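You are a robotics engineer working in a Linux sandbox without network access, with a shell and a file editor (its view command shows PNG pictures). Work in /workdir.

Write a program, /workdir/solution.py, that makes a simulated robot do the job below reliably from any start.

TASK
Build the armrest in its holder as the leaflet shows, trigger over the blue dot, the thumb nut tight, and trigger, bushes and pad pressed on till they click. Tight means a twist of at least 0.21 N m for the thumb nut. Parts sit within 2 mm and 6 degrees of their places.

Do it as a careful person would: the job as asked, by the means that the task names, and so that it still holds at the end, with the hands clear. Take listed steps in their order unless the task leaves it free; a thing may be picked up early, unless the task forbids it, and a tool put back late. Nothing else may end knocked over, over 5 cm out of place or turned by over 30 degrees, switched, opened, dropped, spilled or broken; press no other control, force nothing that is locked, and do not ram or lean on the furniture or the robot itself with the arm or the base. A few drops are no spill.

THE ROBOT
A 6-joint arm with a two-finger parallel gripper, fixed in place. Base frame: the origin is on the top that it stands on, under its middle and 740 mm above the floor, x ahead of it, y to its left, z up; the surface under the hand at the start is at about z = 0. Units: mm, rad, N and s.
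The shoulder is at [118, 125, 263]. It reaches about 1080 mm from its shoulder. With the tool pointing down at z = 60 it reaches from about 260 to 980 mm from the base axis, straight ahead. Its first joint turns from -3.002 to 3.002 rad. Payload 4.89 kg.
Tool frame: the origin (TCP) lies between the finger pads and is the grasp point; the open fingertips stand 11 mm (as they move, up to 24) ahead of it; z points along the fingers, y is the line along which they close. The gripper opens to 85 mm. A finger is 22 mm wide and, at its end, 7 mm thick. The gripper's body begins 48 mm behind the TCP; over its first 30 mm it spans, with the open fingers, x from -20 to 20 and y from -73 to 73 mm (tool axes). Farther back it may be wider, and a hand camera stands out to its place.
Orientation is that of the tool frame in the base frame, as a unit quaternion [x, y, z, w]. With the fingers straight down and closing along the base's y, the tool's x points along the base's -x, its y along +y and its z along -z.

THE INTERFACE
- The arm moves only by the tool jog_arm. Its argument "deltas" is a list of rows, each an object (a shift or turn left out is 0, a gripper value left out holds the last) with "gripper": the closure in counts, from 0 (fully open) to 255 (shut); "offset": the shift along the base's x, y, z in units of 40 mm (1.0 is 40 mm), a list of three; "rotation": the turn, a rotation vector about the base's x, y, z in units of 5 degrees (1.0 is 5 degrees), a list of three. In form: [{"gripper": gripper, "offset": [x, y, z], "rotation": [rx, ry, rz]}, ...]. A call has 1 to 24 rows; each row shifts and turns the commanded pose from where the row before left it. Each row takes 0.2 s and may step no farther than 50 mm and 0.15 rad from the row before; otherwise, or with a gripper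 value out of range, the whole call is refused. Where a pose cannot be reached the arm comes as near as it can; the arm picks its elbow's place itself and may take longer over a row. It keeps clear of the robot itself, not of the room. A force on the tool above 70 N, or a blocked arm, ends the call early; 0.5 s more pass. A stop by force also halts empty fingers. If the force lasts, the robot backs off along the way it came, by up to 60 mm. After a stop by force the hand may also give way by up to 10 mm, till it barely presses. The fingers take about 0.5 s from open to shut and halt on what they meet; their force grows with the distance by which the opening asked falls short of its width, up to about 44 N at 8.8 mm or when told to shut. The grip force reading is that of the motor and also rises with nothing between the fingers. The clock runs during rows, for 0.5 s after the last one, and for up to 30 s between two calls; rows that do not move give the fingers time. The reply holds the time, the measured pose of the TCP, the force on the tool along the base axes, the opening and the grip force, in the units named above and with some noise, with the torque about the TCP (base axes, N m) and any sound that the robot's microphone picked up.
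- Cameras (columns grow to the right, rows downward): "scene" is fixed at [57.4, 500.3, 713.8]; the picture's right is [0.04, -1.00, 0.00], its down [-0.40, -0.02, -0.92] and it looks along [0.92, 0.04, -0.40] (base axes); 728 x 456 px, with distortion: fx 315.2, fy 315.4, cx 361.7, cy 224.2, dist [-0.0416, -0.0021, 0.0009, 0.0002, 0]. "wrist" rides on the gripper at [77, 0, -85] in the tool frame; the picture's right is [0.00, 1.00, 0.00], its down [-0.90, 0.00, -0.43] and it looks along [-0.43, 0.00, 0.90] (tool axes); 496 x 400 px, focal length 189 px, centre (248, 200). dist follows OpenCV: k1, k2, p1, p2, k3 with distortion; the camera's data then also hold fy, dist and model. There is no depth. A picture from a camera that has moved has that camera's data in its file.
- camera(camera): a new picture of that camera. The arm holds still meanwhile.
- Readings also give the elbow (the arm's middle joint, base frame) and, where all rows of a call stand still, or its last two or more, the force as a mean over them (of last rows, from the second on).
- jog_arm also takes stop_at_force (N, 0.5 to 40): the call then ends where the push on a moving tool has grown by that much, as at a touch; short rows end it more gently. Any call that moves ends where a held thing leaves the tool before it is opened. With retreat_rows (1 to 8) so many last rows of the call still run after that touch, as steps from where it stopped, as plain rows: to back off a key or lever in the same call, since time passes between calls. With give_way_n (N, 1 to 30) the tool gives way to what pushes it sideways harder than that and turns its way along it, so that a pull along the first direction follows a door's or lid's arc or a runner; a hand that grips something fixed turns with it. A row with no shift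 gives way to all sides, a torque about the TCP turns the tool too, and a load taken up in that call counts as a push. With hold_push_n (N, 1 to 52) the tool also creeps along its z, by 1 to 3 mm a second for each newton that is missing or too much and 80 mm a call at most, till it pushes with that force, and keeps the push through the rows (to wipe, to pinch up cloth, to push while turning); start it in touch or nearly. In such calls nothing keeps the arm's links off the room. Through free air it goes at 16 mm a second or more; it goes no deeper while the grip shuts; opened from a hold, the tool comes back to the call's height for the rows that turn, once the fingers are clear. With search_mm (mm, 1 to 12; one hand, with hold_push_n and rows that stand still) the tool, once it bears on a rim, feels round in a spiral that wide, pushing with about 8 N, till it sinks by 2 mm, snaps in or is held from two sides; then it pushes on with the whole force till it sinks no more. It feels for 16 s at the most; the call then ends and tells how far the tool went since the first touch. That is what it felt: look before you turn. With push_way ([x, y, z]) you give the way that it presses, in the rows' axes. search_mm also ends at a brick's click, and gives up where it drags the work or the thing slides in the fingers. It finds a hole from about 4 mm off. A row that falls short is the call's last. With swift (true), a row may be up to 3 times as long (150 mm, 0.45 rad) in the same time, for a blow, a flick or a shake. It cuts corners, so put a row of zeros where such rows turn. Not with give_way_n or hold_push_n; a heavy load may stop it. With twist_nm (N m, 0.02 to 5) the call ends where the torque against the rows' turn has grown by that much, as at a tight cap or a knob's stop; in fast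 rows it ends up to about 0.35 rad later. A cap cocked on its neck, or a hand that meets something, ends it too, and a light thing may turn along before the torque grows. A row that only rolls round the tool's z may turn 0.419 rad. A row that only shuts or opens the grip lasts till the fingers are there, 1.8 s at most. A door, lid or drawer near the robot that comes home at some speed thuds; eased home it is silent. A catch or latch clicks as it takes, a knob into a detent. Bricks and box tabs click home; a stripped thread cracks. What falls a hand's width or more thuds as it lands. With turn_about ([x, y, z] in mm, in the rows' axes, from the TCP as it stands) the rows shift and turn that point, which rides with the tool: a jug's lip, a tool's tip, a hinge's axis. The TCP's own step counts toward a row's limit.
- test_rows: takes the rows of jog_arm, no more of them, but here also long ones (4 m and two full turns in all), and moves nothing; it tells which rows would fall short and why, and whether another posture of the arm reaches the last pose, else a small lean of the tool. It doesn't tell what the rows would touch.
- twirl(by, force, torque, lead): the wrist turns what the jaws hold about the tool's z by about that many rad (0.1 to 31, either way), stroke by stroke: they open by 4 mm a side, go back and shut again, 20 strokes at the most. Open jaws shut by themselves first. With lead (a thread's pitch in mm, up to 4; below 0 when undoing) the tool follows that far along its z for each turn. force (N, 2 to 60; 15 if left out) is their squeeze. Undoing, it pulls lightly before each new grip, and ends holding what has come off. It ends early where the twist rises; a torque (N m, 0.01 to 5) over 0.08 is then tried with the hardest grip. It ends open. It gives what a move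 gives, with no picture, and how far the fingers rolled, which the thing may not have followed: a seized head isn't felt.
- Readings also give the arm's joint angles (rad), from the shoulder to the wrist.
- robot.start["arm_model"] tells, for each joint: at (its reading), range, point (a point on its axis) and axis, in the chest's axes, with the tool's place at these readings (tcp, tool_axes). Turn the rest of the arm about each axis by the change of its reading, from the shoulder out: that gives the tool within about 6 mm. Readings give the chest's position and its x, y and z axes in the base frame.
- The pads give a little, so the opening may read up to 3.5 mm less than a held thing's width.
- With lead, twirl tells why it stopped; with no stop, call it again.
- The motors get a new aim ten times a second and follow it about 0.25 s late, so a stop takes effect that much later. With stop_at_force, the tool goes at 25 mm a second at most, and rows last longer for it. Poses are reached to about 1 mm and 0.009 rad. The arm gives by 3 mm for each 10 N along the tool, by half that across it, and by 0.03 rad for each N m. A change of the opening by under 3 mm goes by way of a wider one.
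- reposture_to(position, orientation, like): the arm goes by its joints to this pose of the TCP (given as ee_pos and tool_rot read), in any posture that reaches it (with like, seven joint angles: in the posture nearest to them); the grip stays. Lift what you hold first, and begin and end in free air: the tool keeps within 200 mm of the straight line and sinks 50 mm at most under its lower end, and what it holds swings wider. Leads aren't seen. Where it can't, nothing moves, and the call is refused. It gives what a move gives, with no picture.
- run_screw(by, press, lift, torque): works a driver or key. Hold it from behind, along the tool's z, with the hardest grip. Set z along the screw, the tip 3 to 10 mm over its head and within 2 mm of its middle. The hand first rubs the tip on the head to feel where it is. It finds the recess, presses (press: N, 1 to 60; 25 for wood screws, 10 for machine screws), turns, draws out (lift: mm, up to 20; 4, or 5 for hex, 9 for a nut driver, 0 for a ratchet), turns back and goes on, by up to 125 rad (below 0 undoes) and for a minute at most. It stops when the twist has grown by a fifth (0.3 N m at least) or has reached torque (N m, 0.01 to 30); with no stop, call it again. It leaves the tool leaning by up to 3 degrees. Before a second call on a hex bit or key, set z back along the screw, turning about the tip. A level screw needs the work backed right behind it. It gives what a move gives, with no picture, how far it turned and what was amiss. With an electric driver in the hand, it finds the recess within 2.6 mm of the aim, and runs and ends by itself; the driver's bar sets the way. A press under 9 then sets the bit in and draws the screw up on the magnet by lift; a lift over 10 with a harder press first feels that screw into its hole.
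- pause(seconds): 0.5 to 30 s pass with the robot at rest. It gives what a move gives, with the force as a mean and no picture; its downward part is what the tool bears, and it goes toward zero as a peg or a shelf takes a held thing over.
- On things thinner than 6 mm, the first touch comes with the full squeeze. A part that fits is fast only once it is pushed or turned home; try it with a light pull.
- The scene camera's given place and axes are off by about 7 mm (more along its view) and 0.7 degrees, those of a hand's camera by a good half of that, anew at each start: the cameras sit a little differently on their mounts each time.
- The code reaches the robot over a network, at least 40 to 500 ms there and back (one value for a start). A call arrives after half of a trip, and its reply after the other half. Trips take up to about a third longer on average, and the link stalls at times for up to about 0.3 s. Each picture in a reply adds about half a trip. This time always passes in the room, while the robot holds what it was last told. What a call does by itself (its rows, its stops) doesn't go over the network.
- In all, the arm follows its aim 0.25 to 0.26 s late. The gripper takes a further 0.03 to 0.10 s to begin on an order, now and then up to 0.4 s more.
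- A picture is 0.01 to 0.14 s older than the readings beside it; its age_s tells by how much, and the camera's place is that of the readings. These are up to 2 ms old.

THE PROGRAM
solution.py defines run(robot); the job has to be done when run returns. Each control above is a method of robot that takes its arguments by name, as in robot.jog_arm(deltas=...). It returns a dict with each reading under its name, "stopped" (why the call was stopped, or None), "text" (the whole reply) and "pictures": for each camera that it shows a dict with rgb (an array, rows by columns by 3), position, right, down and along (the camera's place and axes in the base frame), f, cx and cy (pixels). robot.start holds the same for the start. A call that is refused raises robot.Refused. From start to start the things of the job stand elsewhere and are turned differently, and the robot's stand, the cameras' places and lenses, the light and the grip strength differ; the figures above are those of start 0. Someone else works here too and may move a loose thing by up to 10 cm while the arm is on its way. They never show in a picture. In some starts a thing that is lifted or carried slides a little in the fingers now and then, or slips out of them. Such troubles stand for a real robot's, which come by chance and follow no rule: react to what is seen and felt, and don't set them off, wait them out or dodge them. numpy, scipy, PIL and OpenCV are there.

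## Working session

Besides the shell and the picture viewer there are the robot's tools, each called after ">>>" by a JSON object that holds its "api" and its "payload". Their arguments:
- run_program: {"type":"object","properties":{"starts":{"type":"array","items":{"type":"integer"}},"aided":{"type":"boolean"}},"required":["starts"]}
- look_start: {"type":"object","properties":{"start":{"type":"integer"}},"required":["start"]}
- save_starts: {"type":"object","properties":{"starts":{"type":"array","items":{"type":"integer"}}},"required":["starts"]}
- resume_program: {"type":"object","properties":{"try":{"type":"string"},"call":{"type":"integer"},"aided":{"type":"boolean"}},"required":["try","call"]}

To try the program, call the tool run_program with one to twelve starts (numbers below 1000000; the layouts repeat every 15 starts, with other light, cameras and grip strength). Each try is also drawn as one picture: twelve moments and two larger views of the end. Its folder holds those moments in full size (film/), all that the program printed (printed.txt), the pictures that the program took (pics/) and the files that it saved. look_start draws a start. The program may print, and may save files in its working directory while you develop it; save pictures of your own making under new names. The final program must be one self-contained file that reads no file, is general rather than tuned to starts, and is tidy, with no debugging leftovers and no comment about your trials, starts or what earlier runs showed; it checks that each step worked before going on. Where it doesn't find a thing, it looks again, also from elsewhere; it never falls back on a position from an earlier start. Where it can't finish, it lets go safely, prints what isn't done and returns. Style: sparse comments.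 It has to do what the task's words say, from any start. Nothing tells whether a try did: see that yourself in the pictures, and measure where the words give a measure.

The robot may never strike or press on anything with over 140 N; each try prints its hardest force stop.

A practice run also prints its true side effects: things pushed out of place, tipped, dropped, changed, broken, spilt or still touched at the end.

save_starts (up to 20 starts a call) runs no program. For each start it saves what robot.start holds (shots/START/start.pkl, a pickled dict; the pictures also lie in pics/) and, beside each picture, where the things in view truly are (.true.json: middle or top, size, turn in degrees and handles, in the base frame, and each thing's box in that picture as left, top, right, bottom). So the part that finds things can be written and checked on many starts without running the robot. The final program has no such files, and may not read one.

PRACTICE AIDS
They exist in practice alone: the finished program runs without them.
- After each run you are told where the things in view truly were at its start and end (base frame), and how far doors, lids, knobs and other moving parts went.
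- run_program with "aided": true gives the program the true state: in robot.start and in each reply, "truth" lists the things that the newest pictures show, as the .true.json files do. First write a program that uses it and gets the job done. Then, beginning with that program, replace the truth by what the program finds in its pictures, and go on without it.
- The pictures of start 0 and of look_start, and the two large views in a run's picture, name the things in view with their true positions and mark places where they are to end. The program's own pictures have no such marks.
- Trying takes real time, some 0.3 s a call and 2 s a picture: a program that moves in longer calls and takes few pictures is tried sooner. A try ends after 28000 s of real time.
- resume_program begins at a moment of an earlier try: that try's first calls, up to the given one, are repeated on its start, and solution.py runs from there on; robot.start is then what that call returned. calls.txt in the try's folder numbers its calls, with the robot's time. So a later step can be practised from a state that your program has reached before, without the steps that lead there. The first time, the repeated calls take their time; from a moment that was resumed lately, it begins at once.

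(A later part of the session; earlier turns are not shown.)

```bash
cd /workdir; cat src/h_worker.py
```

```text
# ---------------------------------------------------------------- looking and handling

TALLEST_PART = 135.0
LIKELY, SURE = 0.45, 0.72
SURVEY_ORDER = [LEAFLET, CARTON, TIN, PAD, SLEEVE, HOLDER, PLATE, COLUMN,
                RING, BUSH, BUSH, NUT, TRIGGER, PLUNGER, PLUNGER, WASHER]


class Worker:
    def __init__(self, robot):
        self.robot, self.arm = robot, Arm(robot)
        self.room, self.lens = Room(), Lens()
        self.load = self.plan = None
        self.lost_at = {}

    def go(self, goal):
        path = plan_path(self.room, self.arm.tool, goal, self.arm.width, self.load)
        if path is None:
            raise Setback("there is no clear way for the arm")
        if not self.arm.run(self.arm.rows_through(path)):
            self.check_grip()
            raise Setback("the arm was stopped on its way: " + self.arm.stopped)
        self.check_grip()

    def rise(self, height):
        q = raised(self.arm.tool, height)
        if self.arm.place[2] < height and q is not None:
            self.go(arm_chain(q)[0])

    def look(self):
        return View(self.arm.picture(), self.lens, self.arm.width)

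    def look_from(self, tools):
        views = []
        for tool in tools:
            try:
                self.go(tool)
            except Setback:
                if self.arm.stopped:
                    self.arm.relax()
                continue
            views.append(self.look())
            self.watch(views[-1:], STRAYS)
        return views

    def look_around(self, target, distance, count):
        if self.arm.counts:
            self.open_wide()
        views = []
        for _ in range(2):
            rays = [unit(view.eye - target) for view in views]
            views += self.look_from(plan_views(self.room, self.arm.tool, target, distance, count - len(views),
                                               self.arm.width, rays))
            if len(views) == count:
                break
            distance += 60
        if len(views) < 2:
            raise Setback("there is no room to look")
        return views

    def open_wide(self):
        for back in (0, 20, 45):
            tool = backed(self.arm.tool, back)
            if self.room.hand_gap(tool[None], WIDE)[0] > 6:
                self.arm.counts = 0
                self.arm.move(tool, step=20)
                return

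    def tour(self, points, height, farthest, count, inset=-50.0):
        room = self.room
        return self.look_from(plan_survey(room, self.arm.tool, points, height, farthest, count, self.arm.width, inset))

    def overview(self):
        """Finds the table and the walls from high up."""
        arm, room, first = self.arm, self.room, self.robot.start["pictures"]
        views = [View(first["wrist"], self.lens, arm.width), View(first["scene"], Lens(), None)]
        room.table, room.unknown_below = Table(views), 270.0
        spots = room.table.grid(40.0)
        awkward = np.abs(norm(spots - SHOULDER * X) - 560) + 2 * np.maximum(0, 280 - room.table.inset(spots))
        arm.shift(Z * max(0, 330 - arm.place[2]))
        arm.shift(spots[awkward.argmin()] + 400 * Z - arm.place)
        views.append(self.look())
        room.table = Table(views)
        room.walls = room.table.walls(views)
        high = views[2:] + self.tour(room.table.grid(50.0), 580, 1300, 4, inset=110.0)
        room.table = Table(high if len(high) > 2 else views)
        room.walls = room.table.walls(high if len(high) > 2 else views)
        return high

    def clutter(self, views):
        """The places on the table that no picture shows to be bare."""
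        room = self.room
        spots = room.table.grid(20.0)
        spots = spots[(room.table.inset(spots) > 70) & (norm(spots) < 1200)]
        seen = [seen_at(view, ndimage.binary_erosion(view.green, np.ones((7, 7))), spots) for view in views]
        spots = spots[~np.any([green & shown for green, shown in seen], 0)]
        for thing in room.things + [room.stand]:
            spots = spots[thing.distance(spots + Z * (70 if thing is room.stand else 1)) > 15]
        return spots

    def survey(self):
        """Finds all that stands on the table, and learns how the hand camera really sits."""
        room, doubtful = self.room, []

        def enter(finder, kind):
            thing, merit = finder.search(kind)
            if merit > LIKELY:
                room.things.append(thing)
                finder.explain(thing)
                if merit < SURE and kind in PARTS:
                    doubtful.append(thing)

        views = self.overview()
        enter(Finder(views, room), LEAFLET)
        room.unknown_below = TALLEST_PART
        views += self.tour(self.clutter(views), 265, 560, 11)
        for kind in BOARDS:
            enter(Finder(views, room), kind)
            fit(room.loose(BOARDS), views, (10, 6, 4, 3, 2, 2), LEVEL, room.things, self.lens)
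        room.things = room.loose(BOARDS)
        finder = Finder(views, room)
        for kind in SURVEY_ORDER:
            enter(finder, kind)
        holder = room.one(HOLDER) or self.seek(HOLDER)
        room.unknown_below = 0.0
        close = self.look_around(holder.middle, 190, 4)
        fit([holder] + room.loose(BOARDS), views + close, (5, 3, 2, 2), LEVEL, room.things, self.lens)
        self.watch(close, PARTS)
        for thing in room.loose():
            if thing in doubtful or holder.distance(thing.corners, 70.0).min() < 60:
                if not self.recognise(thing, self.look_at(thing)) and thing in doubtful:
                    room.things.remove(thing)
        return close

    def watch(self, views, kinds, skip=None):
        """Keeps the places of loose things up to date with what new pictures show of them."""
        room = self.room
        for thing in room.loose(kinds):
            near = [view for view in views if norm(view.eye - thing.middle) < min(650, 25 * thing.shape.radius)]
            found, total = edge_tally(thing, near, room.things)
            if thing is skip or total < 25 or found > 0.55 * total:
                continue
            first = thing.pose
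            if len(near) > 1 and thing.kind in PARTS:
                fit_lying(thing, near, reaches_for(thing, near), room.things)
            else:
                fit([thing], near, (8, 5, 3, 2), LEVEL, room.things)
            if edge_support(thing, near, room.things) > max(0.4, found / total + 0.05):
                continue
            thing.pose = first
            if found < 0.2 * total:
                moved, merit = Finder(near, room, [thing]).search(thing.kind, thing.middle, 130, 3)
                if merit > SURE + 0.1:
                    thing.pose = moved.pose

    def look_at(self, thing, count=2):
        return self.look_around(thing.middle, 115 + 0.6 * thing.shape.radius, count)

    def recognise(self, thing, views):
        """Fits a thing to close pictures, however it lies there, and tells whether it is in them."""
        finder, kind = Finder(views, self.room, [thing]), thing.kind
        found = [finder.judge(kind, thing.pose), finder.search(kind, thing.middle, 15 + 0.3 * kind.shape.radius, 4)]
        if max(merit for _, merit in found) < SURE + 0.1:
            found.append(finder.search(kind, thing.middle, 140))
        best, merit = max(found, key=lambda entry: entry[1])
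        if merit > SURE:
            thing.pose = best.pose
        return merit > SURE

    def study(self, thing):
        """Takes close pictures of a loose part to learn its exact pose, and returns them."""
        for _ in range(3):
            last = thing.middle
            views = self.look_at(thing)
            self.watch(views, PARTS, thing)
            if not self.recognise(thing, views):
                self.lose(thing, last)
                break
            if norm(thing.middle - last) < 30:
                return views
        raise Setback(f"the {thing.kind.name} is not where it was")

    def lose(self, thing, place):
        self.room.things.remove(thing)
        self.lost_at[thing.kind] = place * [1, 1, 0]

    def seek(self, kind):
        """Looks for a thing where it was last, then round there, then all over the table."""
        room, place = self.room, self.lost_at.pop(kind, None)
        floor = min(TALLEST_PART, 25 + 2 * kind.shape.radius)
        spots = room.table.grid(40.0)
        rounds = [(spots[norm(spots) < 1200], 14)]
        if place is not None:
            rounds = [(None, 3), (spots[norm(spots - place) < 300], 6)] + rounds
        for points, count in rounds:
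            self.rise(floor + 90)
            room.unknown_below = floor
            try:
                views = self.look_around(place, floor + 190, count) if points is None else self.tour(points, 265, 560, count)
            finally:
                room.unknown_below = 0.0
            finder = Finder(views, room)
            for _ in range(3):
                thing, merit = finder.search(kind)
                if merit < LIKELY:
                    break
                room.things.append(thing)
                if self.recognise(thing, self.look_at(thing)):
                    return thing
                room.things.remove(thing)
                finder.explain(thing)
        raise Setback(f"the {kind.name} is not to be found")

    def take(self, thing, plan, views):
        """Grips a part, after a last look at it."""
        arm, room, grip = self.arm, self.room, plan.grip
        thing.pose = plan.start
        thing.grips_tried.append(grip)
        self.go(backed(thing.pose @ grip.pose, 35))
        arm.open_to(plan.opening)
        view = self.look()
        found, total = edge_tally(thing, [view], room.things)
        if total > 25 and found < 0.15 * total:
            raise Setback(f"the {thing.kind.name} has moved")
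        fit([thing], views + [view], (2.5, 2), stiffness([2, 2, 0.1], [0.1, 0.1, 2]), room.things)
        tool = thing.pose @ grip.pose
        arm.move(backed(tool, 30), rest=1)
        arm.move(backed(tool, 2), step=5, stop_at_force=6)
        if norm(arm.place - tool[:3, 3]) > 4.5:
            arm.move(backed(tool, 35), step=12)
            raise Setback(f"the fingers met something on the way to the {thing.kind.name}")
        arm.settle(tool)
        if np.ptp(thing.corners[:, 2]) < 5 and room.hand_gap(tool[None], grip.width, [thing])[0] < 1.5:
            arm.open_to(grip.width + 6)
            arm.rest(4, hold_push_n=4)
        held = grip.squared(inverse(arm.tool) @ thing.pose)
        arm.open_to(0)
        arm.rest(2)
        if not -4.5 < arm.width - grip.width < 2.5 + 0.02 * grip.width:
            arm.open_to(plan.opening)
            arm.move(backed(tool, 35), step=12)
            raise Setback(f"the fingers missed the {thing.kind.name}")
        self.load, self.plan = (thing, held), plan

    def lift(self):
        self.arm.shift(25 * Z, step=8, stop_at_force=20)
        self.check_grip()

    def check_grip(self):
        if self.load:
            thing, held = self.load
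            thing.pose = self.arm.tool @ held
            if "left the tool" in (self.arm.stopped or "") or self.arm.width < 0.5 * self.plan.grip.width:
                self.load = None
                self.lose(thing, thing.middle)
                raise Setback(f"the {thing.kind.name} slipped out of the fingers")

    def check_load(self):
        """Sees how the part now sits between the fingers; it may have slid down or swung."""
        self.check_grip()
        (thing, held), view = self.load, self.look()
        closing = view.tool[:3, 1]
        across = unit(np.cross(closing, Z))
        axes = np.column_stack([across, closing, np.cross(across, closing)])
        first, found = view.tool @ held, []
        pivot = apply(first, self.plan.grip.point)

        def attempt(slide, swing, shifts, turns):
            thing.pose = shifted(turned(first, closing * swing * DEG, pivot), -Z * slide)
            fit([thing], [view], (4, 3, 2), stiffness(shifts, turns, axes), self.room.things)
            doubt = 0.06 * (shifts[2] > 1) + 0.003 * abs(slide) + 0.002 * abs(swing)
            found.append((edge_support(thing, [view], self.room.things) - doubt, thing.pose))

        attempt(0, 0, [0.3, 0.1, 0.3], [0.2, 1, 0.3])
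        for slide in (-4, 3, 7, 11, 16)[thing.kind is PAD:]:
            attempt(slide, 0, [0.3, 0.1, 3], [0.2, 1, 0.3])
        if max(merit for merit, _ in found) < 0.36:
            for slide, swing in itertools.product((0, 6, 13), (-50, -35, -22, -12, -5, 5, 12, 22, 35, 50)):
                attempt(slide, swing, [2, 0.1, 3], [0.2, 5, 0.3])
        thing.pose = max(found, key=lambda entry: entry[0])[1]
        if norm(thing.corners - apply(first, thing.shape.corners)).max() < 2.2:
            thing.pose = found[0][1]
        self.load = thing, inverse(view.tool) @ thing.pose
        return view

    def carry(self, goal):
        """Brings the held part to a pose, and returns a picture of it there."""
        for _ in range(3):
            self.go(goal @ inverse(self.load[1]))
            view = self.check_load()
            if norm((self.load[0].corners - apply(goal, self.load[0].shape.corners))[:, :2]).max() < 8:
                break
        return view

    def let_go(self):
        arm, (thing, held) = self.arm, self.load
        arm.relax()
        thing.pose, self.load = arm.tool @ held, None
        arm.open_to(self.plan.release)
        arm.move(backed(arm.tool, 35), step=12)

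    def put_down(self, goal):
        self.carry(shifted(goal, HOVER * Z))
        self.arm.move(shifted(goal, 12 * Z) @ inverse(self.load[1]), rest=1)
        self.arm.shift(-15 * Z, step=3, stop_at_force=4)
        self.check_grip()
        thing = self.load[0]
        self.let_go()
        if thing.kind in SLABS and thing.up[2] > 0.2:
            thing.pose = tipped_over(thing)
        thing.moves += 1
        thing.grips_tried.clear()

    def set_aside(self, thing, views=None, depth=0):
        """Puts a part down in the open, or works toward that; tells whether anything could be done."""
        views = views or self.study(thing)
        plan = plan_aside(self.room, thing)
        if plan is None:
            return (self.clear_way(thing, thing.middle, lambda room: plan_aside(room, thing), depth)
                    or self.push(thing, plan_drag(self.room, thing))
                    or self.clear_way(thing, thing.middle, lambda room: plan_drag(room, thing), depth)
                    or self.push(thing, plan_sweep(self.room, thing)))
        self.take(thing, plan, views)
        self.lift()
        self.put_down(plan.goal)
        return True

    def push(self, thing, ends):
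        """Moves a part with the shut fingers, which go between these two poses."""
        arm = self.arm
        if ends:
            arm.open_to(0)
            self.go(shifted(ends[0], 20 * Z))
            arm.move(ends[0], step=3, stop_at_force=2)
            arm.move(ends[1], step=5, stop_at_force=25 if thing.kind in WEIGHTS else 8)
            thing.pose = shifted(thing.pose, 0.5 * (arm.place - ends[0][:3, 3]) * [1, 1, 0])
            thing.grips_tried.clear()
            arm.relax()
            arm.shift(45 * Z, step=12, stop_at_force=8)
        return bool(ends)

    def clear_way(self, thing, place, planner, depth=0):
        """Sets aside the part near this place without which there would be a plan, if there is one."""
        near = [other for other in self.room.loose() if other is not thing and other.distance(place[None], 200.0) < 130]
        near.sort(key=lambda other: other.distance(place[None], 200.0)[0])
        for gone in [[other] for other in near] + [near] if near and depth < 2 else []:
            if planner(self.room.changed(without=gone)):
                return self.set_aside(gone[0], depth=depth + 1)
        return False
```

```bash
cd /workdir; cat src/i_job.py; cat dev/q6.py dev/q3.py
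```

```text
# ---------------------------------------------------------------- the job

# Where a part goes on its base; the height over its seat at which it meets its hole or pin; the height
# from which it may be left to drop; the force that presses it home, if it clicks.
Seat = collections.namedtuple("Seat", "kind base x z entry drop press")
LEAFLET_STEPS = [
    Seat(COLUMN, HOLDER, 0, 8, 32, 0, 0),
    Seat(SLEEVE, HOLDER, 0, 57, 71, 0, 0),
    Seat(TRIGGER, SLEEVE, WINDOW_X, 53, 34, 0, 12),
    Seat(PLUNGER, SLEEVE, -PLUNGER_X, 78.3, 8.7, 5, 0),
    Seat(PLUNGER, SLEEVE, PLUNGER_X, 78.3, 8.7, 5, 0),
    Seat(RING, SLEEVE, 0, 87, 25, 8, 0),
    Seat(PLATE, SLEEVE, 0, 91, 21, 3, 0),
    Seat(WASHER, SLEEVE, 0, 98, 14, 6, 0),
    Seat(NUT, SLEEVE, 0, 100.3, 11.7, 0, 0),
    Seat(BUSH, PLATE, -PIN_X, 7, 11, 0, 20),
    Seat(BUSH, PLATE, PIN_X, 7, 11, 0, 20),
    Seat(PAD, PLATE, 0, 7.3, 15.7, 0, 25),
]
THREAD_LENGTH, THREAD_LEAD, TIGHT = 6.4, 1.25, 0.3
WOBBLE = stiffness([1.5, 1.5, 0.2], [0.4, 0.4, 1.5])


class Job(Worker):
    def __init__(self, robot):
        super().__init__(robot)
        self.to_do = list(LEAFLET_STEPS)
        self.dot_seen = False

    def place_of(self, seat):
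        """The pose of a part in its seat; as it will be, if its base is not built in yet."""
        base = self.room.one(seat.base)
        if seat.base is HOLDER or base and base.built_in:
            return base.pose @ pose([seat.x, 0, seat.z])
        return self.place_of(next(s for s in LEAFLET_STEPS if s.kind is seat.base)) @ pose([seat.x, 0, seat.z])

    def find_dot(self, views):
        """Turns the holder's x toward the blue dot, if the pictures show it."""
        holder = self.room.one(HOLDER)
        blue = Evidence("blue", views, [np.zeros_like(view.green) for view in views])
        spot = at_height(circle(4, DOT_X, count=8), HOLDER_PLATE_TOP)
        ways = [holder.pose, holder.pose @ HALF_TURN]
        scores = [blue.at(apply(T, spot)).mean() for T in ways]
        covered = any(thing.distance(apply(T, spot)).min() < 10 for thing in self.room.loose([TRIGGER]) for T in ways)
        if abs(scores[0] - scores[1]) > 0.3 and not covered:
            holder.pose, self.dot_seen = ways[np.argmax(scores)], True

    def gets_shut_in(self, thing):
        """Whether the armrest, by the time that it needs this part, stands over it or bars the way to it."""
        room, kinds = self.room, [seat.kind for seat in self.to_do]
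        if thing.distance(room.one(HOLDER).middle[None], 300.0)[0] > 220 and norm(thing.middle - SHOULDER) < 850:
            return False
        earlier = self.to_do[:kinds.index(thing.kind)]
        ghosts = [Thing(seat.kind, self.place_of(seat)) for seat in earlier]
        later = room.changed(without=room.loose([seat.kind for seat in earlier]), adding=ghosts)
        above = np.concatenate([apply(thing.pose, SKINS[thing.kind]) + Z * z for z in range(10, 170, 12)])
        if any(ghost.distance(above).min() < 8 for ghost in ghosts):
            return True
        then, now = plan_aside(later, thing), plan_aside(room, thing)
        return then is None or now is not None and then.cost > now.cost + 2.5

    def clear_site(self):
        """Sets aside the parts that would be hard to get at later on."""
        room, middle = self.room, self.room.one(HOLDER).middle
        kinds = {seat.kind for seat in self.to_do} - {self.to_do[0].kind}
        for thing in sorted(room.loose(kinds), key=lambda thing: norm(thing.middle - middle)):
            for _ in range(5):
                if thing not in room.things or thing.moves > 1 or not (self.gets_shut_in(thing) and self.set_aside(thing)):
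                    break

    def plan_build(self, room, thing, seat):
        lifts, twins = np.unique(np.linspace(0, seat.drop, 3)), seat.kind.twins
        goals = [shifted(T, lift * Z) for lift in lifts for T in self.place_of(seat) @ twins]
        grips = [grip for grip in GRIPS[seat.kind] if grip.exact]
        return plan_move(room, thing, grips, goals, np.repeat(0.12 * lifts, len(twins)), seat.entry + HOVER)

    def follow(self, base, views):
        """The armrest has some play in its holder: refits the base, and moves what is built with it."""
        room, before = self.room, base.pose
        if base.kind is not HOLDER:
            fit([base], views, (4, 3, 2), WOBBLE, room.things)
            if edge_support(base, views, room.things) < 0.35:
                base.pose = before
            for thing in room.things:
                if thing.built_in and thing is not base:
                    thing.pose = base.pose @ inverse(before) @ thing.pose

    def height(self, seat):
        """How far the held part is over its seat."""
        self.check_grip()
        return self.load[0].middle[2] - apply(self.place_of(seat), seat.kind.shape.middle)[2]

    def feel_in(self, seat, target):
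        """Lowers the held part to this height over its seat, feeling for the hole if it meets a rim."""
        arm, down = self.arm, [0, 0, -1]
        stop = THREAD_LENGTH * (seat.kind is NUT)
        enough = min(stop + seat.drop + 2.5, seat.entry - 2.5)
        for push in (8, 14, None):
            arm.shift(-Z * (self.height(seat) - (target or stop - 2)), step=4, stop_at_force=4)
            if enough < self.height(seat) < seat.entry - 3:
                self.check_load()
            if self.height(seat) < enough:
                return True
            if self.height(seat) > seat.entry + 3 or push is None:
                return False
            arm.rest(2, hold_push_n=max(push, seat.press), search_mm=3, push_way=down)
            if self.height(seat) < enough:
                return True
            arm.relax()

    def insert(self, seat):
        arm, base = self.arm, self.room.one(seat.base)
        relative = inverse(self.place_of(seat)) @ self.plan.goal
        target = round((apply(relative, seat.kind.shape.middle) - seat.kind.shape.middle)[2], 1)

        def over(height):
            return shifted(self.place_of(seat) @ relative, (height - target) * Z)

        for _ in range(3):
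            self.follow(base, [self.carry(over(seat.entry + HOVER))])
            arm.move(over(seat.entry + 9) @ inverse(self.load[1]), step=10, rest=1)
            self.follow(base, [self.check_load()])
            arm.settle(over(seat.entry + 5) @ inverse(self.load[1]))
            if self.feel_in(seat, target):
                return
            arm.relax()
            arm.shift(Z * (seat.entry + HOVER - self.height(seat)), step=10)
        raise Setback(f"the {seat.kind.name} does not go into its place")

    def press_home(self, seat):
        """Presses the held part on, harder each time, till it has clicked."""
        for share in (1, 1.5, 2):
            self.arm.rest(5, hold_push_n=min(50, share * seat.press), push_way=[0, 0, -1])
            if self.arm.clicks:
                break
        self.let_go()
        return self.arm.clicks > 0

    def tighten(self):
        """Runs the held nut down its thread till it takes the full twist."""
        arm, self.load = self.arm, None
        arm.relax()
        for _ in range(5):
            arm.twirl(by=18, force=15, torque=TIGHT, lead=THREAD_LEAD)
            if arm.stopped:
                break
        tight = "rose to the torque" in (arm.stopped or "")
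        arm.shift(35 * Z, step=12)
        return tight

    def is_at(self, thing, wanted, above=0.0):
        """Whether a part has this pose, or stands no more than so much straight above it."""
        kind = thing.kind
        off = thing.middle - apply(wanted, kind.shape.middle)
        askew = min(norm(turn_of((inverse(wanted) @ thing.pose @ twin)[:3, :3])) for twin in kind.twins)
        if kind.symmetry == 0:
            askew = min(angle_between(thing.up, side * wanted[:3, 2]) for side in (1, -1)[:1 + kind.reversible])
        slack = 2.5 if kind is PAD else 1.8
        return norm(off[:2]) < 2.5 and -slack < off[2] < above + slack and askew < 5 * DEG

    def sits(self, thing, seat):
        """Looks whether a part is in its seat, and not on the rim or half way in."""
        room = self.room
        thing.pose = self.place_of(seat)
        views = self.look_at(thing)
        self.follow(room.one(seat.base), views)
        wanted, fitted = self.place_of(seat), []
        for share in (0, 0.5, 1):
            thing.pose = shifted(wanted, share * seat.entry * Z)
            fit([thing], views, (4, 3, 2), stiffness([3, 3, 3], [1.5, 1.5, 5]), room.things)
            fitted.append(thing.pose)
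        likeliest(thing, fitted, views, room.things)
        return self.is_at(thing, wanted) and edge_support(thing, views, room.things) > 0.35

    def fasten(self, seat):
        """Finishes a step with the part in its place, lets go, and tells whether the part felt fast."""
        if seat.kind is NUT:
            return self.tighten()
        if seat.press:
            return self.press_home(seat)
        self.let_go()
        return True

    def try_step(self, seat):
        """One go at a step of the leaflet. It may only bring the part nearer; tells whether the step is done."""
        room, holder, kind = self.room, self.room.one(HOLDER), seat.kind
        for lost in list(self.lost_at):
            self.seek(lost)
        if kind is SLEEVE and not self.dot_seen:
            self.find_dot(self.look_at(holder, 4))
            if not self.dot_seen:
                self.set_aside(min(room.loose(), key=lambda thing: norm(thing.middle - holder.middle)))
                return False
        if kind in (COLUMN, SLEEVE, PLATE):
            self.clear_site()
        place = self.place_of(seat)
        thing = min(room.loose([kind]) or [self.seek(kind)], key=lambda thing: norm(thing.middle - place[:3, 3]))
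        views = self.study(thing)
        started = self.is_at(thing, place, THREAD_LENGTH if kind is NUT else 0)
        done = started and kind is not NUT and (self.arm.clicks > 0 or not seat.press)
        if not done:
            plan = self.plan_build(room, thing, seat)
            if plan is None:
                if not (thing.moves and self.clear_way(thing, place[:3, 3], lambda r: self.plan_build(r, thing, seat))
                        or self.set_aside(thing, views)):
                    raise Setback(f"the hand cannot get at the {kind.name}")
                return False
            self.take(thing, plan, views)
            if not started:
                self.lift()
                self.insert(seat)
            fast = self.fasten(seat)
            done = self.sits(thing, seat) and fast
        thing.built_in = done
        return done

    def recover(self):
        """Frees the hand after a setback: what it holds is put down in the open, or else where it is."""
        arm, room = self.arm, self.room
        arm.relax()
        if self.load:
            thing, held = self.load
            grip = copy.copy(self.plan.grip)
            grip.pose = inverse(held)
            try:
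                goals, extra = resting_goals(room, thing, thing.kind.rests[:1])
                costs = reach_costs(thing.kind, [grip], goals)[:, 0] + extra
                costs = crowding_costs(room, thing, grip, goals, costs, 25.0)[0]
                self.put_down(goals[costs.argmin()])
            except Setback:
                if self.load:
                    arm.shift(-Z * arm.place[2], step=5, stop_at_force=4)
                    self.let_go()

    def build(self):
        self.find_dot(self.survey())
        while self.to_do:
            self.do_step(self.to_do[0])
            self.to_do.pop(0)

    def do_step(self, seat):
        trouble, troubles = f"the {seat.kind.name} does not sit right", []
        self.arm.clicks = 0
        for _ in range(30):
            try:
                if self.try_step(seat):
                    return
            except (Setback, ValueError) as setback:
                trouble = str(setback)
                troubles.append(trouble)
                self.recover()
                if troubles.count(trouble) > 7:
                    break
        raise Setback(trouble)


def run(robot):
    job = Job(robot)
    try:
        job.build()
        print("The armrest is built.")
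    except Exception as trouble:
        print(f"Stopped: {trouble}. Not built in:", ", ".join(seat.kind.name for seat in job.to_do))
    with contextlib.suppress(Setback):
        job.recover()
        job.rise(300)
# can each part be brought upright from each rest, anywhere?
from rp import *
import time
w=Run('026_start32').state(); room=w.room
rng=np.random.default_rng(0)
for kind in [PLATE,PAD,SLEEVE,TRIGGER,COLUMN,PLUNGER,BUSH,NUT,RING,WASHER]:
    t=room.one(kind); keep=t.pose
    for ri,rest in enumerate(kind.rests):
        out=[]
        for trial in range(3):
            spot=free_spots(room,t,3)[trial]; t.pose=shifted(pose(R=turn(Z*rng.uniform(0,6.3)))@rest,spot); seq=''; t0=time.time()
            for k in range(4):
                if (abs(t.up[2]) if kind.reversible else t.up[2])>.99: break
                p=plan_aside(room,t)
                if not p: seq+='NONE'; break
                a,b=p.start@p.grip.pose,p.goal@p.grip.pose; ln=lambda T: round(np.degrees(np.arccos(np.clip(-T[2,2],-1,1))))
                path=plan_path(room,shifted(a,25*Z),shifted(b,25*Z),p.grip.width,(t,inverse(p.grip.pose)))
                t.pose=p.goal; seq+=f'[c{p.cost:.0f} w{p.grip.width} x{p.grip.point[0]:.0f} {ln(a)}/{ln(b)} up{t.up[2]:.2f}{"" if path else " NOPATH"}]'
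                if kind in SLABS and t.up[2]>.2: t.pose=tipped_over(t)
            out.append(seq+f'{time.time()-t0:.0f}s')
        if ri: print(kind.name,f'{rest[2,2]:.2f}',' | '.join(out),flush=True)
    t.pose=keep
import resource; print(resource.getrusage(0).ru_maxrss/1e3,'MB')
# dry run of the planning logic
import sys,time; sys.path.insert(0,'/workdir')
import solution as S
from solution import *
S.log=lambda *a:None
class FA:
    def __init__(s): s.tool=pose([550,0,300],DOWN); s.width=85.; s.clicks=0; s.counts=0; s.stopped=None
    place=property(lambda s:s.tool[:3,3])
    def relax(s): pass
    def open_to(s,w): s.width=w
    def move(s,T,**k): s.tool=T
    def shift(s,d,**k): s.tool=shifted(s.tool,d)
class Dry(Job):
    def __init__(s,room): s.room=room; s.to_do=list(LEAFLET_STEPS); s.dot_seen=True; s.lost_at={}; s.arm=FA(); s.load=None; s.out=[]
    def go(s,goal):
        if plan_path(s.room,s.arm.tool,goal,s.arm.width,s.load) is None: s.out.append('NOPATH')
        s.arm.tool=goal
    def study(s,t):
        s.arm.width=85.
        v=plan_views(s.room,s.arm.tool,t.middle,115+.6*t.shape.radius,2)
        if len(v)<2: s.out.append('NOVIEW')
        for T in v: s.go(T)
        return [1]
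    def take(s,t,plan,views):
        t.pose=plan.start; s.go(backed(t.pose@plan.grip.pose,35)); s.arm.tool=shifted(t.pose@plan.grip.pose,25*Z); s.arm.width=plan.grip.width; s.load=t,inverse(plan.grip.pose); s.plan=plan
    def put_down(s,goal):
        t=s.load[0]; s.go(shifted(goal,HOVER*Z)@inverse(s.load[1])); t.pose=goal; t.moves+=1; s.out.append(f'aside({t.kind.name} c{s.plan.cost:.0f} {goal[:3,3].round()})'); s.load=None; s.arm.tool=backed(goal@s.plan.grip.pose,35)
    def insert(s,seat):
        s.go(shifted(s.plan.goal,(seat.entry+HOVER)*Z)@inverse(s.load[1])); s.out.append(f'{seat.kind.name[:7]}:{s.plan.cost:.0f}'); s.arm.tool=backed(s.plan.goal@s.plan.grip.pose,35)
    def press_home(s,*a): s.load=None; return True
    def lift(s): pass
    def let_go(s): s.load=None
    def tighten(s,seat): s.load=None; return True
    def sits(s,t,seat): t.pose=s.place_of(seat); return True
    def recover(s): s.load=None; raise Setback('stuck')
    def drag(s,t):
        t0=time.time(); e=plan_drag(s.room,t)
        if e is None: return False
        s.arm.width=0.; s.go(shifted(e[0],20*Z)); d=e[1][:3,3]-e[0][:3,3]; s.arm.tool=shifted(e[1],45*Z)
        s.out.append(f'drag({t.kind.name} {d.round()} lean{np.degrees(np.arccos(-e[0][2,2])):.0f} elbow{joints_for(e[0])[2]:.2f} at{apply(inverse(t.pose),apply(e[0],Z*24)).round()} {time.time()-t0:.0f}s)'); t.pose=shifted(t.pose,d*.8); return True
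for n in map(int,sys.argv[1:]):
    w=Dry(undump(f'/workdir/dev/rooms/{n}.pkl')['room']); t0=time.time()
    while w.to_do:
        try: S._do(w,w.to_do[0])
        except Setback as e:
            w.out.append(f'FAIL {e}'); t=w.room.loose([w.to_do[0].kind])[0]; t.pose=w.place_of(w.to_do[0]); t.built_in=True
        w.to_do.pop(0)
    print(n%15,f'{time.time()-t0:.0f}s',' '.join(w.out),flush=True)
```

```bash
cd /workdir; cat dev/mk.sh dev/mkd.sh dev/rp.py dev/lg.sh; ls src; cat dev/harness.py
```

```text
#!/bin/bash
# usage: mk.sh [extra dev files]  -> solution.py
cd /workdir; cat src/[a-y]_*.py "$@" > solution.py
#!/bin/bash
# dev build; optional: RUNPREFIX CALL to resume
cd /workdir; dev/mk.sh dev/harness.py dev/run1.py
if [ -n "$1" ]; then d=$(ls -d /workdir/runs/$1* | tail -1); echo "_RESUME='$d/ck_$2.pkl'" >> solution.py; fi
python3 -c "import solution"
# helpers to replay logged looks
import sys,glob,json,re,os; sys.path.insert(0,'/workdir'); sys.path.insert(0,'/workdir/dev')
import solution as S
from solution import *
from vz import save,tile,up,ortho
S.log=lambda *a:None
def loadview(f,lens,width=85.4):
    j=json.load(open(f[:-4]+'.json')); j['rgb']=cv2.imread(f)[...,::-1].copy(); return View(j,lens,width)
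class Run:
    def __init__(s,prefix):
        s.d=sorted(glob.glob('/workdir/runs/'+prefix+'*'))[-1]+'/'; s.lines=open(s.d+'log.txt').read().split('\n')
        fs=sorted(glob.glob(s.d+'pics/*_wrist.png'),key=lambda f:int(f.split('/')[-1].split('_')[0]))
        s.cams=[]; w=85.4
        for i,l in enumerate(s.lines):
            m=re.search(r' w([\d.]+) gf',l)
            if m: w=float(m.group(1))
            m=re.match(r'#(\d+) camera',l)
            if m: s.cams.append((i,int(m.group(1)),w))
        s.files=fs[len(fs)-len(s.cams):]
        s.cks=sorted(int(re.search(r'ck_(\d+)',f).group(1)) for f in glob.glob(s.d+'ck_*.pkl'))
    def state(s,call=0):
        c=[k for k in s.cks if k<=call] or s.cks[:1]
        return undump(s.d+f'ck_{c[-1]}.pkl')
    def views_before(s,line,n,lens):
        idx=[k for k,c in enumerate(s.cams) if c[0]<line][-n:]
        return [loadview(s.files[k],lens,s.cams[k][2]) for k in idx]
    def events(s,pat):
        call=0
        for i,l in enumerate(s.lines):
            m=re.match(r'#(\d+)',l)
            if m: call=int(m.group(1))
            if re.search(pat,l): yield i,call,l
def parse_pose(l):
    m=re.search(r'(\[[^\]]*\]) up(\[[^\]]*\])([+-]) yaw([-\d.]+)',l)
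    p=eval(m.group(1)); u=np.radians(eval(m.group(2))); z=np.r_[u,(1 if m.group(3)=='+' else -1)*np.sqrt(max(0,1-u@u))]
    a=np.radians(float(m.group(4))); h=np.array([np.cos(a),np.sin(a),0])
    x=unit(h-Z*(h@z)/z[2]) if abs(z[2])>1e-3 else h
    return pose(p,np.column_stack([x,np.cross(z,x),z]))
#!/bin/bash
f=$(ls -d /workdir/runs/$1* | tail -1)/log.txt
grep -v -e 'camera wrist' -e '< look_around' -e '< let_go' -e '> let_go' -e '< take None' -e '< put_down None' $f | sed -e 's/| *joints allow[^|]*//; s/joints allow[^|]*//; s/STOP stopped in row \([0-9]*\): the force on the tool changed[^|]*/STOPF\1/; s/, /,/g; s/stop_at_force/saf/; s/mean force:/mF/; s/^ *//; s/-\?0\.0\([],]\)/0\1/g; s/\([0-9]\)\.0\([],]\)/\1\2/g; s/ cpu0$//; s/ | *$//; s/ gf0\.[0-9]//; s/ | mF \[[^]]*\]//; s/up\[0,0\]+//g; s/  */ /g; s/^\(#[0-9]*\) /\1 /' | cut -c1-${2:-200}
a_geometry.py
b_parts.py
c_arm.py
d_vision.py
e_find.py
f_plan.py
g_grips.py
h_worker.py
i_job.py


# ======== dev harness
import pickle as _pk, time as _tm, os as _os, re as _re, traceback as _tb, io as _io
_KINDS={k.name:k for k in PARTS+[HOLDER,PARTS_BOARD,SLEEVE_BOARD,LEAFLET,TIN,CARTON,STAND]}
_LOG=[None]
def log(*a):
    if _LOG[0] is None: _LOG[0]=open('log.txt','a')
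    with np.printoptions(precision=2,suppress=True,linewidth=200): print(*a,file=_LOG[0],flush=True)
class Logged:
    def __init__(s,robot,n=0):
        s._r=robot; s.start=robot.start; s.Refused=robot.Refused; s.n=n; s.truth=robot.start.get('truth')
    def __getattr__(s,name):
        f=getattr(s._r,name)
        def call(**k):
            o=f(**k); s.n+=1
            if o.get('truth'): s.truth=o['truth']
            if name=='camera': log(f'#{s.n} camera',k['camera']); return o
            d=k.get('deltas'); a={x:(np.round(v,2).tolist() if not isinstance(v,str) else v) for x,v in k.items() if x!='deltas'}
            ds='' if d is None else f"{len(d)}r d={np.round(40*np.sum([r.get('offset',[0,0,0]) for r in d],0),1).tolist()} g{d[-1].get('gripper')}"
            extra=' | '.join(l for l in o['text'].split('\n') if l.strip() and l!=o.get('stopped') and not _re.match(r'\s*(clock|joints allow|stopped in|ee_pos|tool_rot|ft_force|torque|width|grasp_force|joint angles|elbow|chest|truth)',l))
            log(f"#{s.n} {name if name!='jog_arm' else ''} {ds} {a or ''} -> t{o.get('clock')} p{o.get('ee_pos')} F{o.get('ft_force')} w{o.get('width')} gf{o.get('grasp_force')} {'STOP '+str(o['stopped'])[:70] if o.get('stopped') else ''} | {extra[:400]}")
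            return o
        return call
class _P(_pk.Pickler):
    def persistent_id(s,o):
        if isinstance(o,Kind): return 'K'+o.name
        if isinstance(o,Shape):
            for k in _KINDS.values():
                if k.shape is o: return 'S'+k.name
        if isinstance(o,Logged): return 'R'
    def reducer_override(s,o):
        if type(o).__name__ in globals() and type(o) is globals()[type(o).__name__] and hasattr(o,'__dict__') and not isinstance(o,type) and type(o).__module__==Thing.__module__:
            return (dict,([('__cls__',type(o).__name__)],),None,None,iter(o.__dict__.items()))
        return NotImplemented
def _revive(o,memo):
    if id(o) in memo: return memo[id(o)]
    if isinstance(o,dict) and '__cls__' in o:
        r=object.__new__(globals()[o['__cls__']]); memo[id(o)]=r
        for k,v in o.items():
            if k!='__cls__': setattr(r,k,_revive(v,memo))
        if isinstance(r,Thing): r.grips_tried=[]
        return r
    if isinstance(o,list):
        r=[]; memo[id(o)]=r; r+=[_revive(v,memo) for v in o]; return r
    if isinstance(o,tuple): return tuple(_revive(v,memo) for v in o)
    if isinstance(o,dict): return {k:_revive(v,memo) for k,v in o.items()}
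    return o
def dump(o,name):
    with open(name,'wb') as f: _P(f).dump(o)
def undump(name,robot=None):
    class U(_pk.Unpickler):
        def persistent_load(s,i): return robot if i=='R' else _KINDS[i[1:]] if i[0]=='K' else _KINDS[i[1:]].shape
    raw=U(open(name,'rb')).load()
    return _revive(raw,{})
def checkpoint(w,tag):
    n=w.arm.robot.n; r=w.arm.reply; w.arm.reply={k:v for k,v in r.items() if k!='pictures'}
    dump(w,f'ck_{n}.pkl'); log(f'==== checkpoint {tag} after call {n}  cpu {_tm.process_time():.0f}')
def restore(path,robot):
    n=int(_re.search(r'ck_(\d+)',path).group(1)); L=Logged(robot,n); w=undump(path,L)
    if 'ee_pos' in robot.start: w.arm.note(robot.start)
    return w
def pp(T):
    return f"{np.round(T[:3,3],2).tolist()} up{np.round(np.degrees(T[:2,2]),1).tolist()}{'+' if T[2,2]>0 else '-'} yaw{np.degrees(np.arctan2(T[1,0],T[0,0])):.1f}"
def overlay(things,views,name,others=(),scale=3,half=70):
    ims=[]
    for v in views:
        c=v.project(things[0].middle); r=int(max(half/2,things[0].shape.radius*v.f/norm(v.eye-things[0].middle)*1.2+8)); sc=400/(2*r)
        M=np.array([[sc,0,200-sc*c[0]],[0,sc,200-sc*c[1]]]); im=cv2.warpAffine(v.rgb,M,(400,400),flags=cv2.INTER_CUBIC)
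        for t in things:
            _,P,_o=edge_points(t,v,others)
            for p in (v.project(P) if len(P) else []): cv2.circle(im,tuple(np.round((p*sc+M[:,2])*8).astype(int)),6,(255,0,0) if t is things[0] else (255,255,0),-1,cv2.LINE_AA,3)
        ims.append(im)
    cv2.imwrite(name+'.png',np.hstack(ims)[...,::-1])
```

```bash
cd /workdir/dev; sh mkd.sh; time python3 q6.py
```

```text
swivel plate 0.00 [c9 w7 x0 0/45 up0.71]4s | [c8 w7 x0 0/45 up0.71]3s | [c8 w7 x0 0/45 up0.71]3s
swivel plate -0.86 [c16 w42 x0 1/1 up-0.86][c16 w42 x0 1/1 up-0.86][c16 w42 x0 1/1 up-0.86][c16 w42 x0 1/1 up-0.86]12s | [c16 w42 x0 1/1 up-0.86][c16 w42 x0 1/1 up-0.86][c16 w42 x0 1/1 up-0.86][c16 w42 x0 1/1 up-0.86]12s | [c16 w42 x0 1/1 up-0.86][c16 w42 x0 1/1 up-0.86][c16 w42 x0 1/1 up-0.86][c16 w42 x0 1/1 up-0.86]9s
swivel plate -1.00 [c12 w44 x0 60/50 up0.34]2s | [c12 w44 x0 45/65 up0.34]2s | [c12 w44 x0 60/50 up0.34]2s
arm pad 0.00 [c8 w29 x0 0/45 up0.71]3s | [c8 w29 x0 0/45 up0.71]4s | [c7 w29 x0 0/45 up0.71]3s
arm pad -1.00 [c13 w56 x0 45/65 up0.34]2s | [c13 w56 x0 45/65 up0.34]2s | [c13 w56 x0 45/65 up0.34]2s
sleeve 0.66 [c4 w44 x0 19/30 up1.00]0s | [c4 w44 x0 19/30 up1.00]0s | [c3 w44 x0 19/30 up1.00]0s
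sleeve 0.22 [c5 w44 x25 32/45 up1.00]0s | [c6 w44 x25 17/60 up1.00]0s | [c6 w44 x25 17/60 up1.00]0s
sleeve 0.07 [c9 w59 x0 26/60 up1.00]0s | [c9 w59 x0 26/60 up1.00]0s | [c10 w59 x0 26/60 up1.00]0s
sleeve 0.07 [c9 w59 x0 26/60 up1.00]0s | [c9 w59 x0 11/75 up1.00]0s | [c8 w59 x0 11/75 up1.00]0s
sleeve -0.86 [c16 w44 x0 14/58 up0.22][c6 w44 x25 17/60 up1.00]4s | [c15 w44 x0 14/58 up0.22][c5 w44 x25 32/45 up1.00]2s | [c15 w44 x0 14/58 up0.22][c5 w44 x25 32/45 up1.00]2s
trigger 0.11 [c11 w18 x0 8/8 up0.11][c5 w18 x0 23/60 up1.00]2s | [c7 w18 x0 23/60 up1.00]0s | [c10 w18 x0 7/7 up0.11][c10 w18 x0 7/7 up0.11][c10 w18 x0 7/7 up0.11][c10 w18 x0 7/7 up0.11]4s
trigger 0.09 [c6 w24 x0 25/60 up1.00]1s | [c5 w24 x0 25/60 up1.00]0s | [c6 w24 x0 25/60 up1.00]0s
trigger -1.00 [c17 w12 x0 45/52 up0.11][c5 w18 x0 23/60 up1.00]1s | [c16 w12 x0 60/37 up0.11][c10 w18 x0 7/7 up0.11][c10 w18 x0 7/7 up0.11][c5 w18 x0 23/60 up1.00]3s | [c16 w12 x0 60/37 up0.11][c10 w18 x0 7/7 up0.11][c10 w18 x0 7/7 up0.11][c5 w18 x0 38/45 up1.00]2s
column 0.00 [c6 w21 x0 45/45 up1.00]0s | [c6 w21 x0 30/60 up1.00]0s | [c6 w21 x0 45/45 up1.00]0s
column 0.00 [c6 w46 x0 15/75 up1.00]0s | [c7 w46 x0 15/75 up1.00]0s | [c7 w46 x0 15/75 up1.00]0s
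ball plunger 0.00 [c14 w12 x0 0/0 up0.00][c8 w12 x0 60/30 up1.00]0s | [c14 w12 x0 0/0 up0.00][c8 w12 x0 30/60 up1.00]0s | [c14 w12 x0 0/0 up0.00][c8 w12 x0 30/60 up1.00]0s
pad bush 0.00 [c6 w30 x0 30/60 up1.00]0s | [c5 w30 x0 45/45 up1.00]0s | [c5 w30 x0 45/45 up1.00]0s
thumb nut 0.00 [c7 w28 x0 45/45 up1.00]0s | [c6 w28 x0 45/45 up1.00]0s | [c6 w28 x0 45/45 up1.00]0s
glide ring 0.00 [c10 w36 x0 60/30 up1.00]0s | [c11 w36 x0 45/45 up1.00]0s | [c13 w36 x0 47/45 up1.00]0s
307.464 MB
real	1m39.220s
user	1m34.128s
sys	0m5.459s
```

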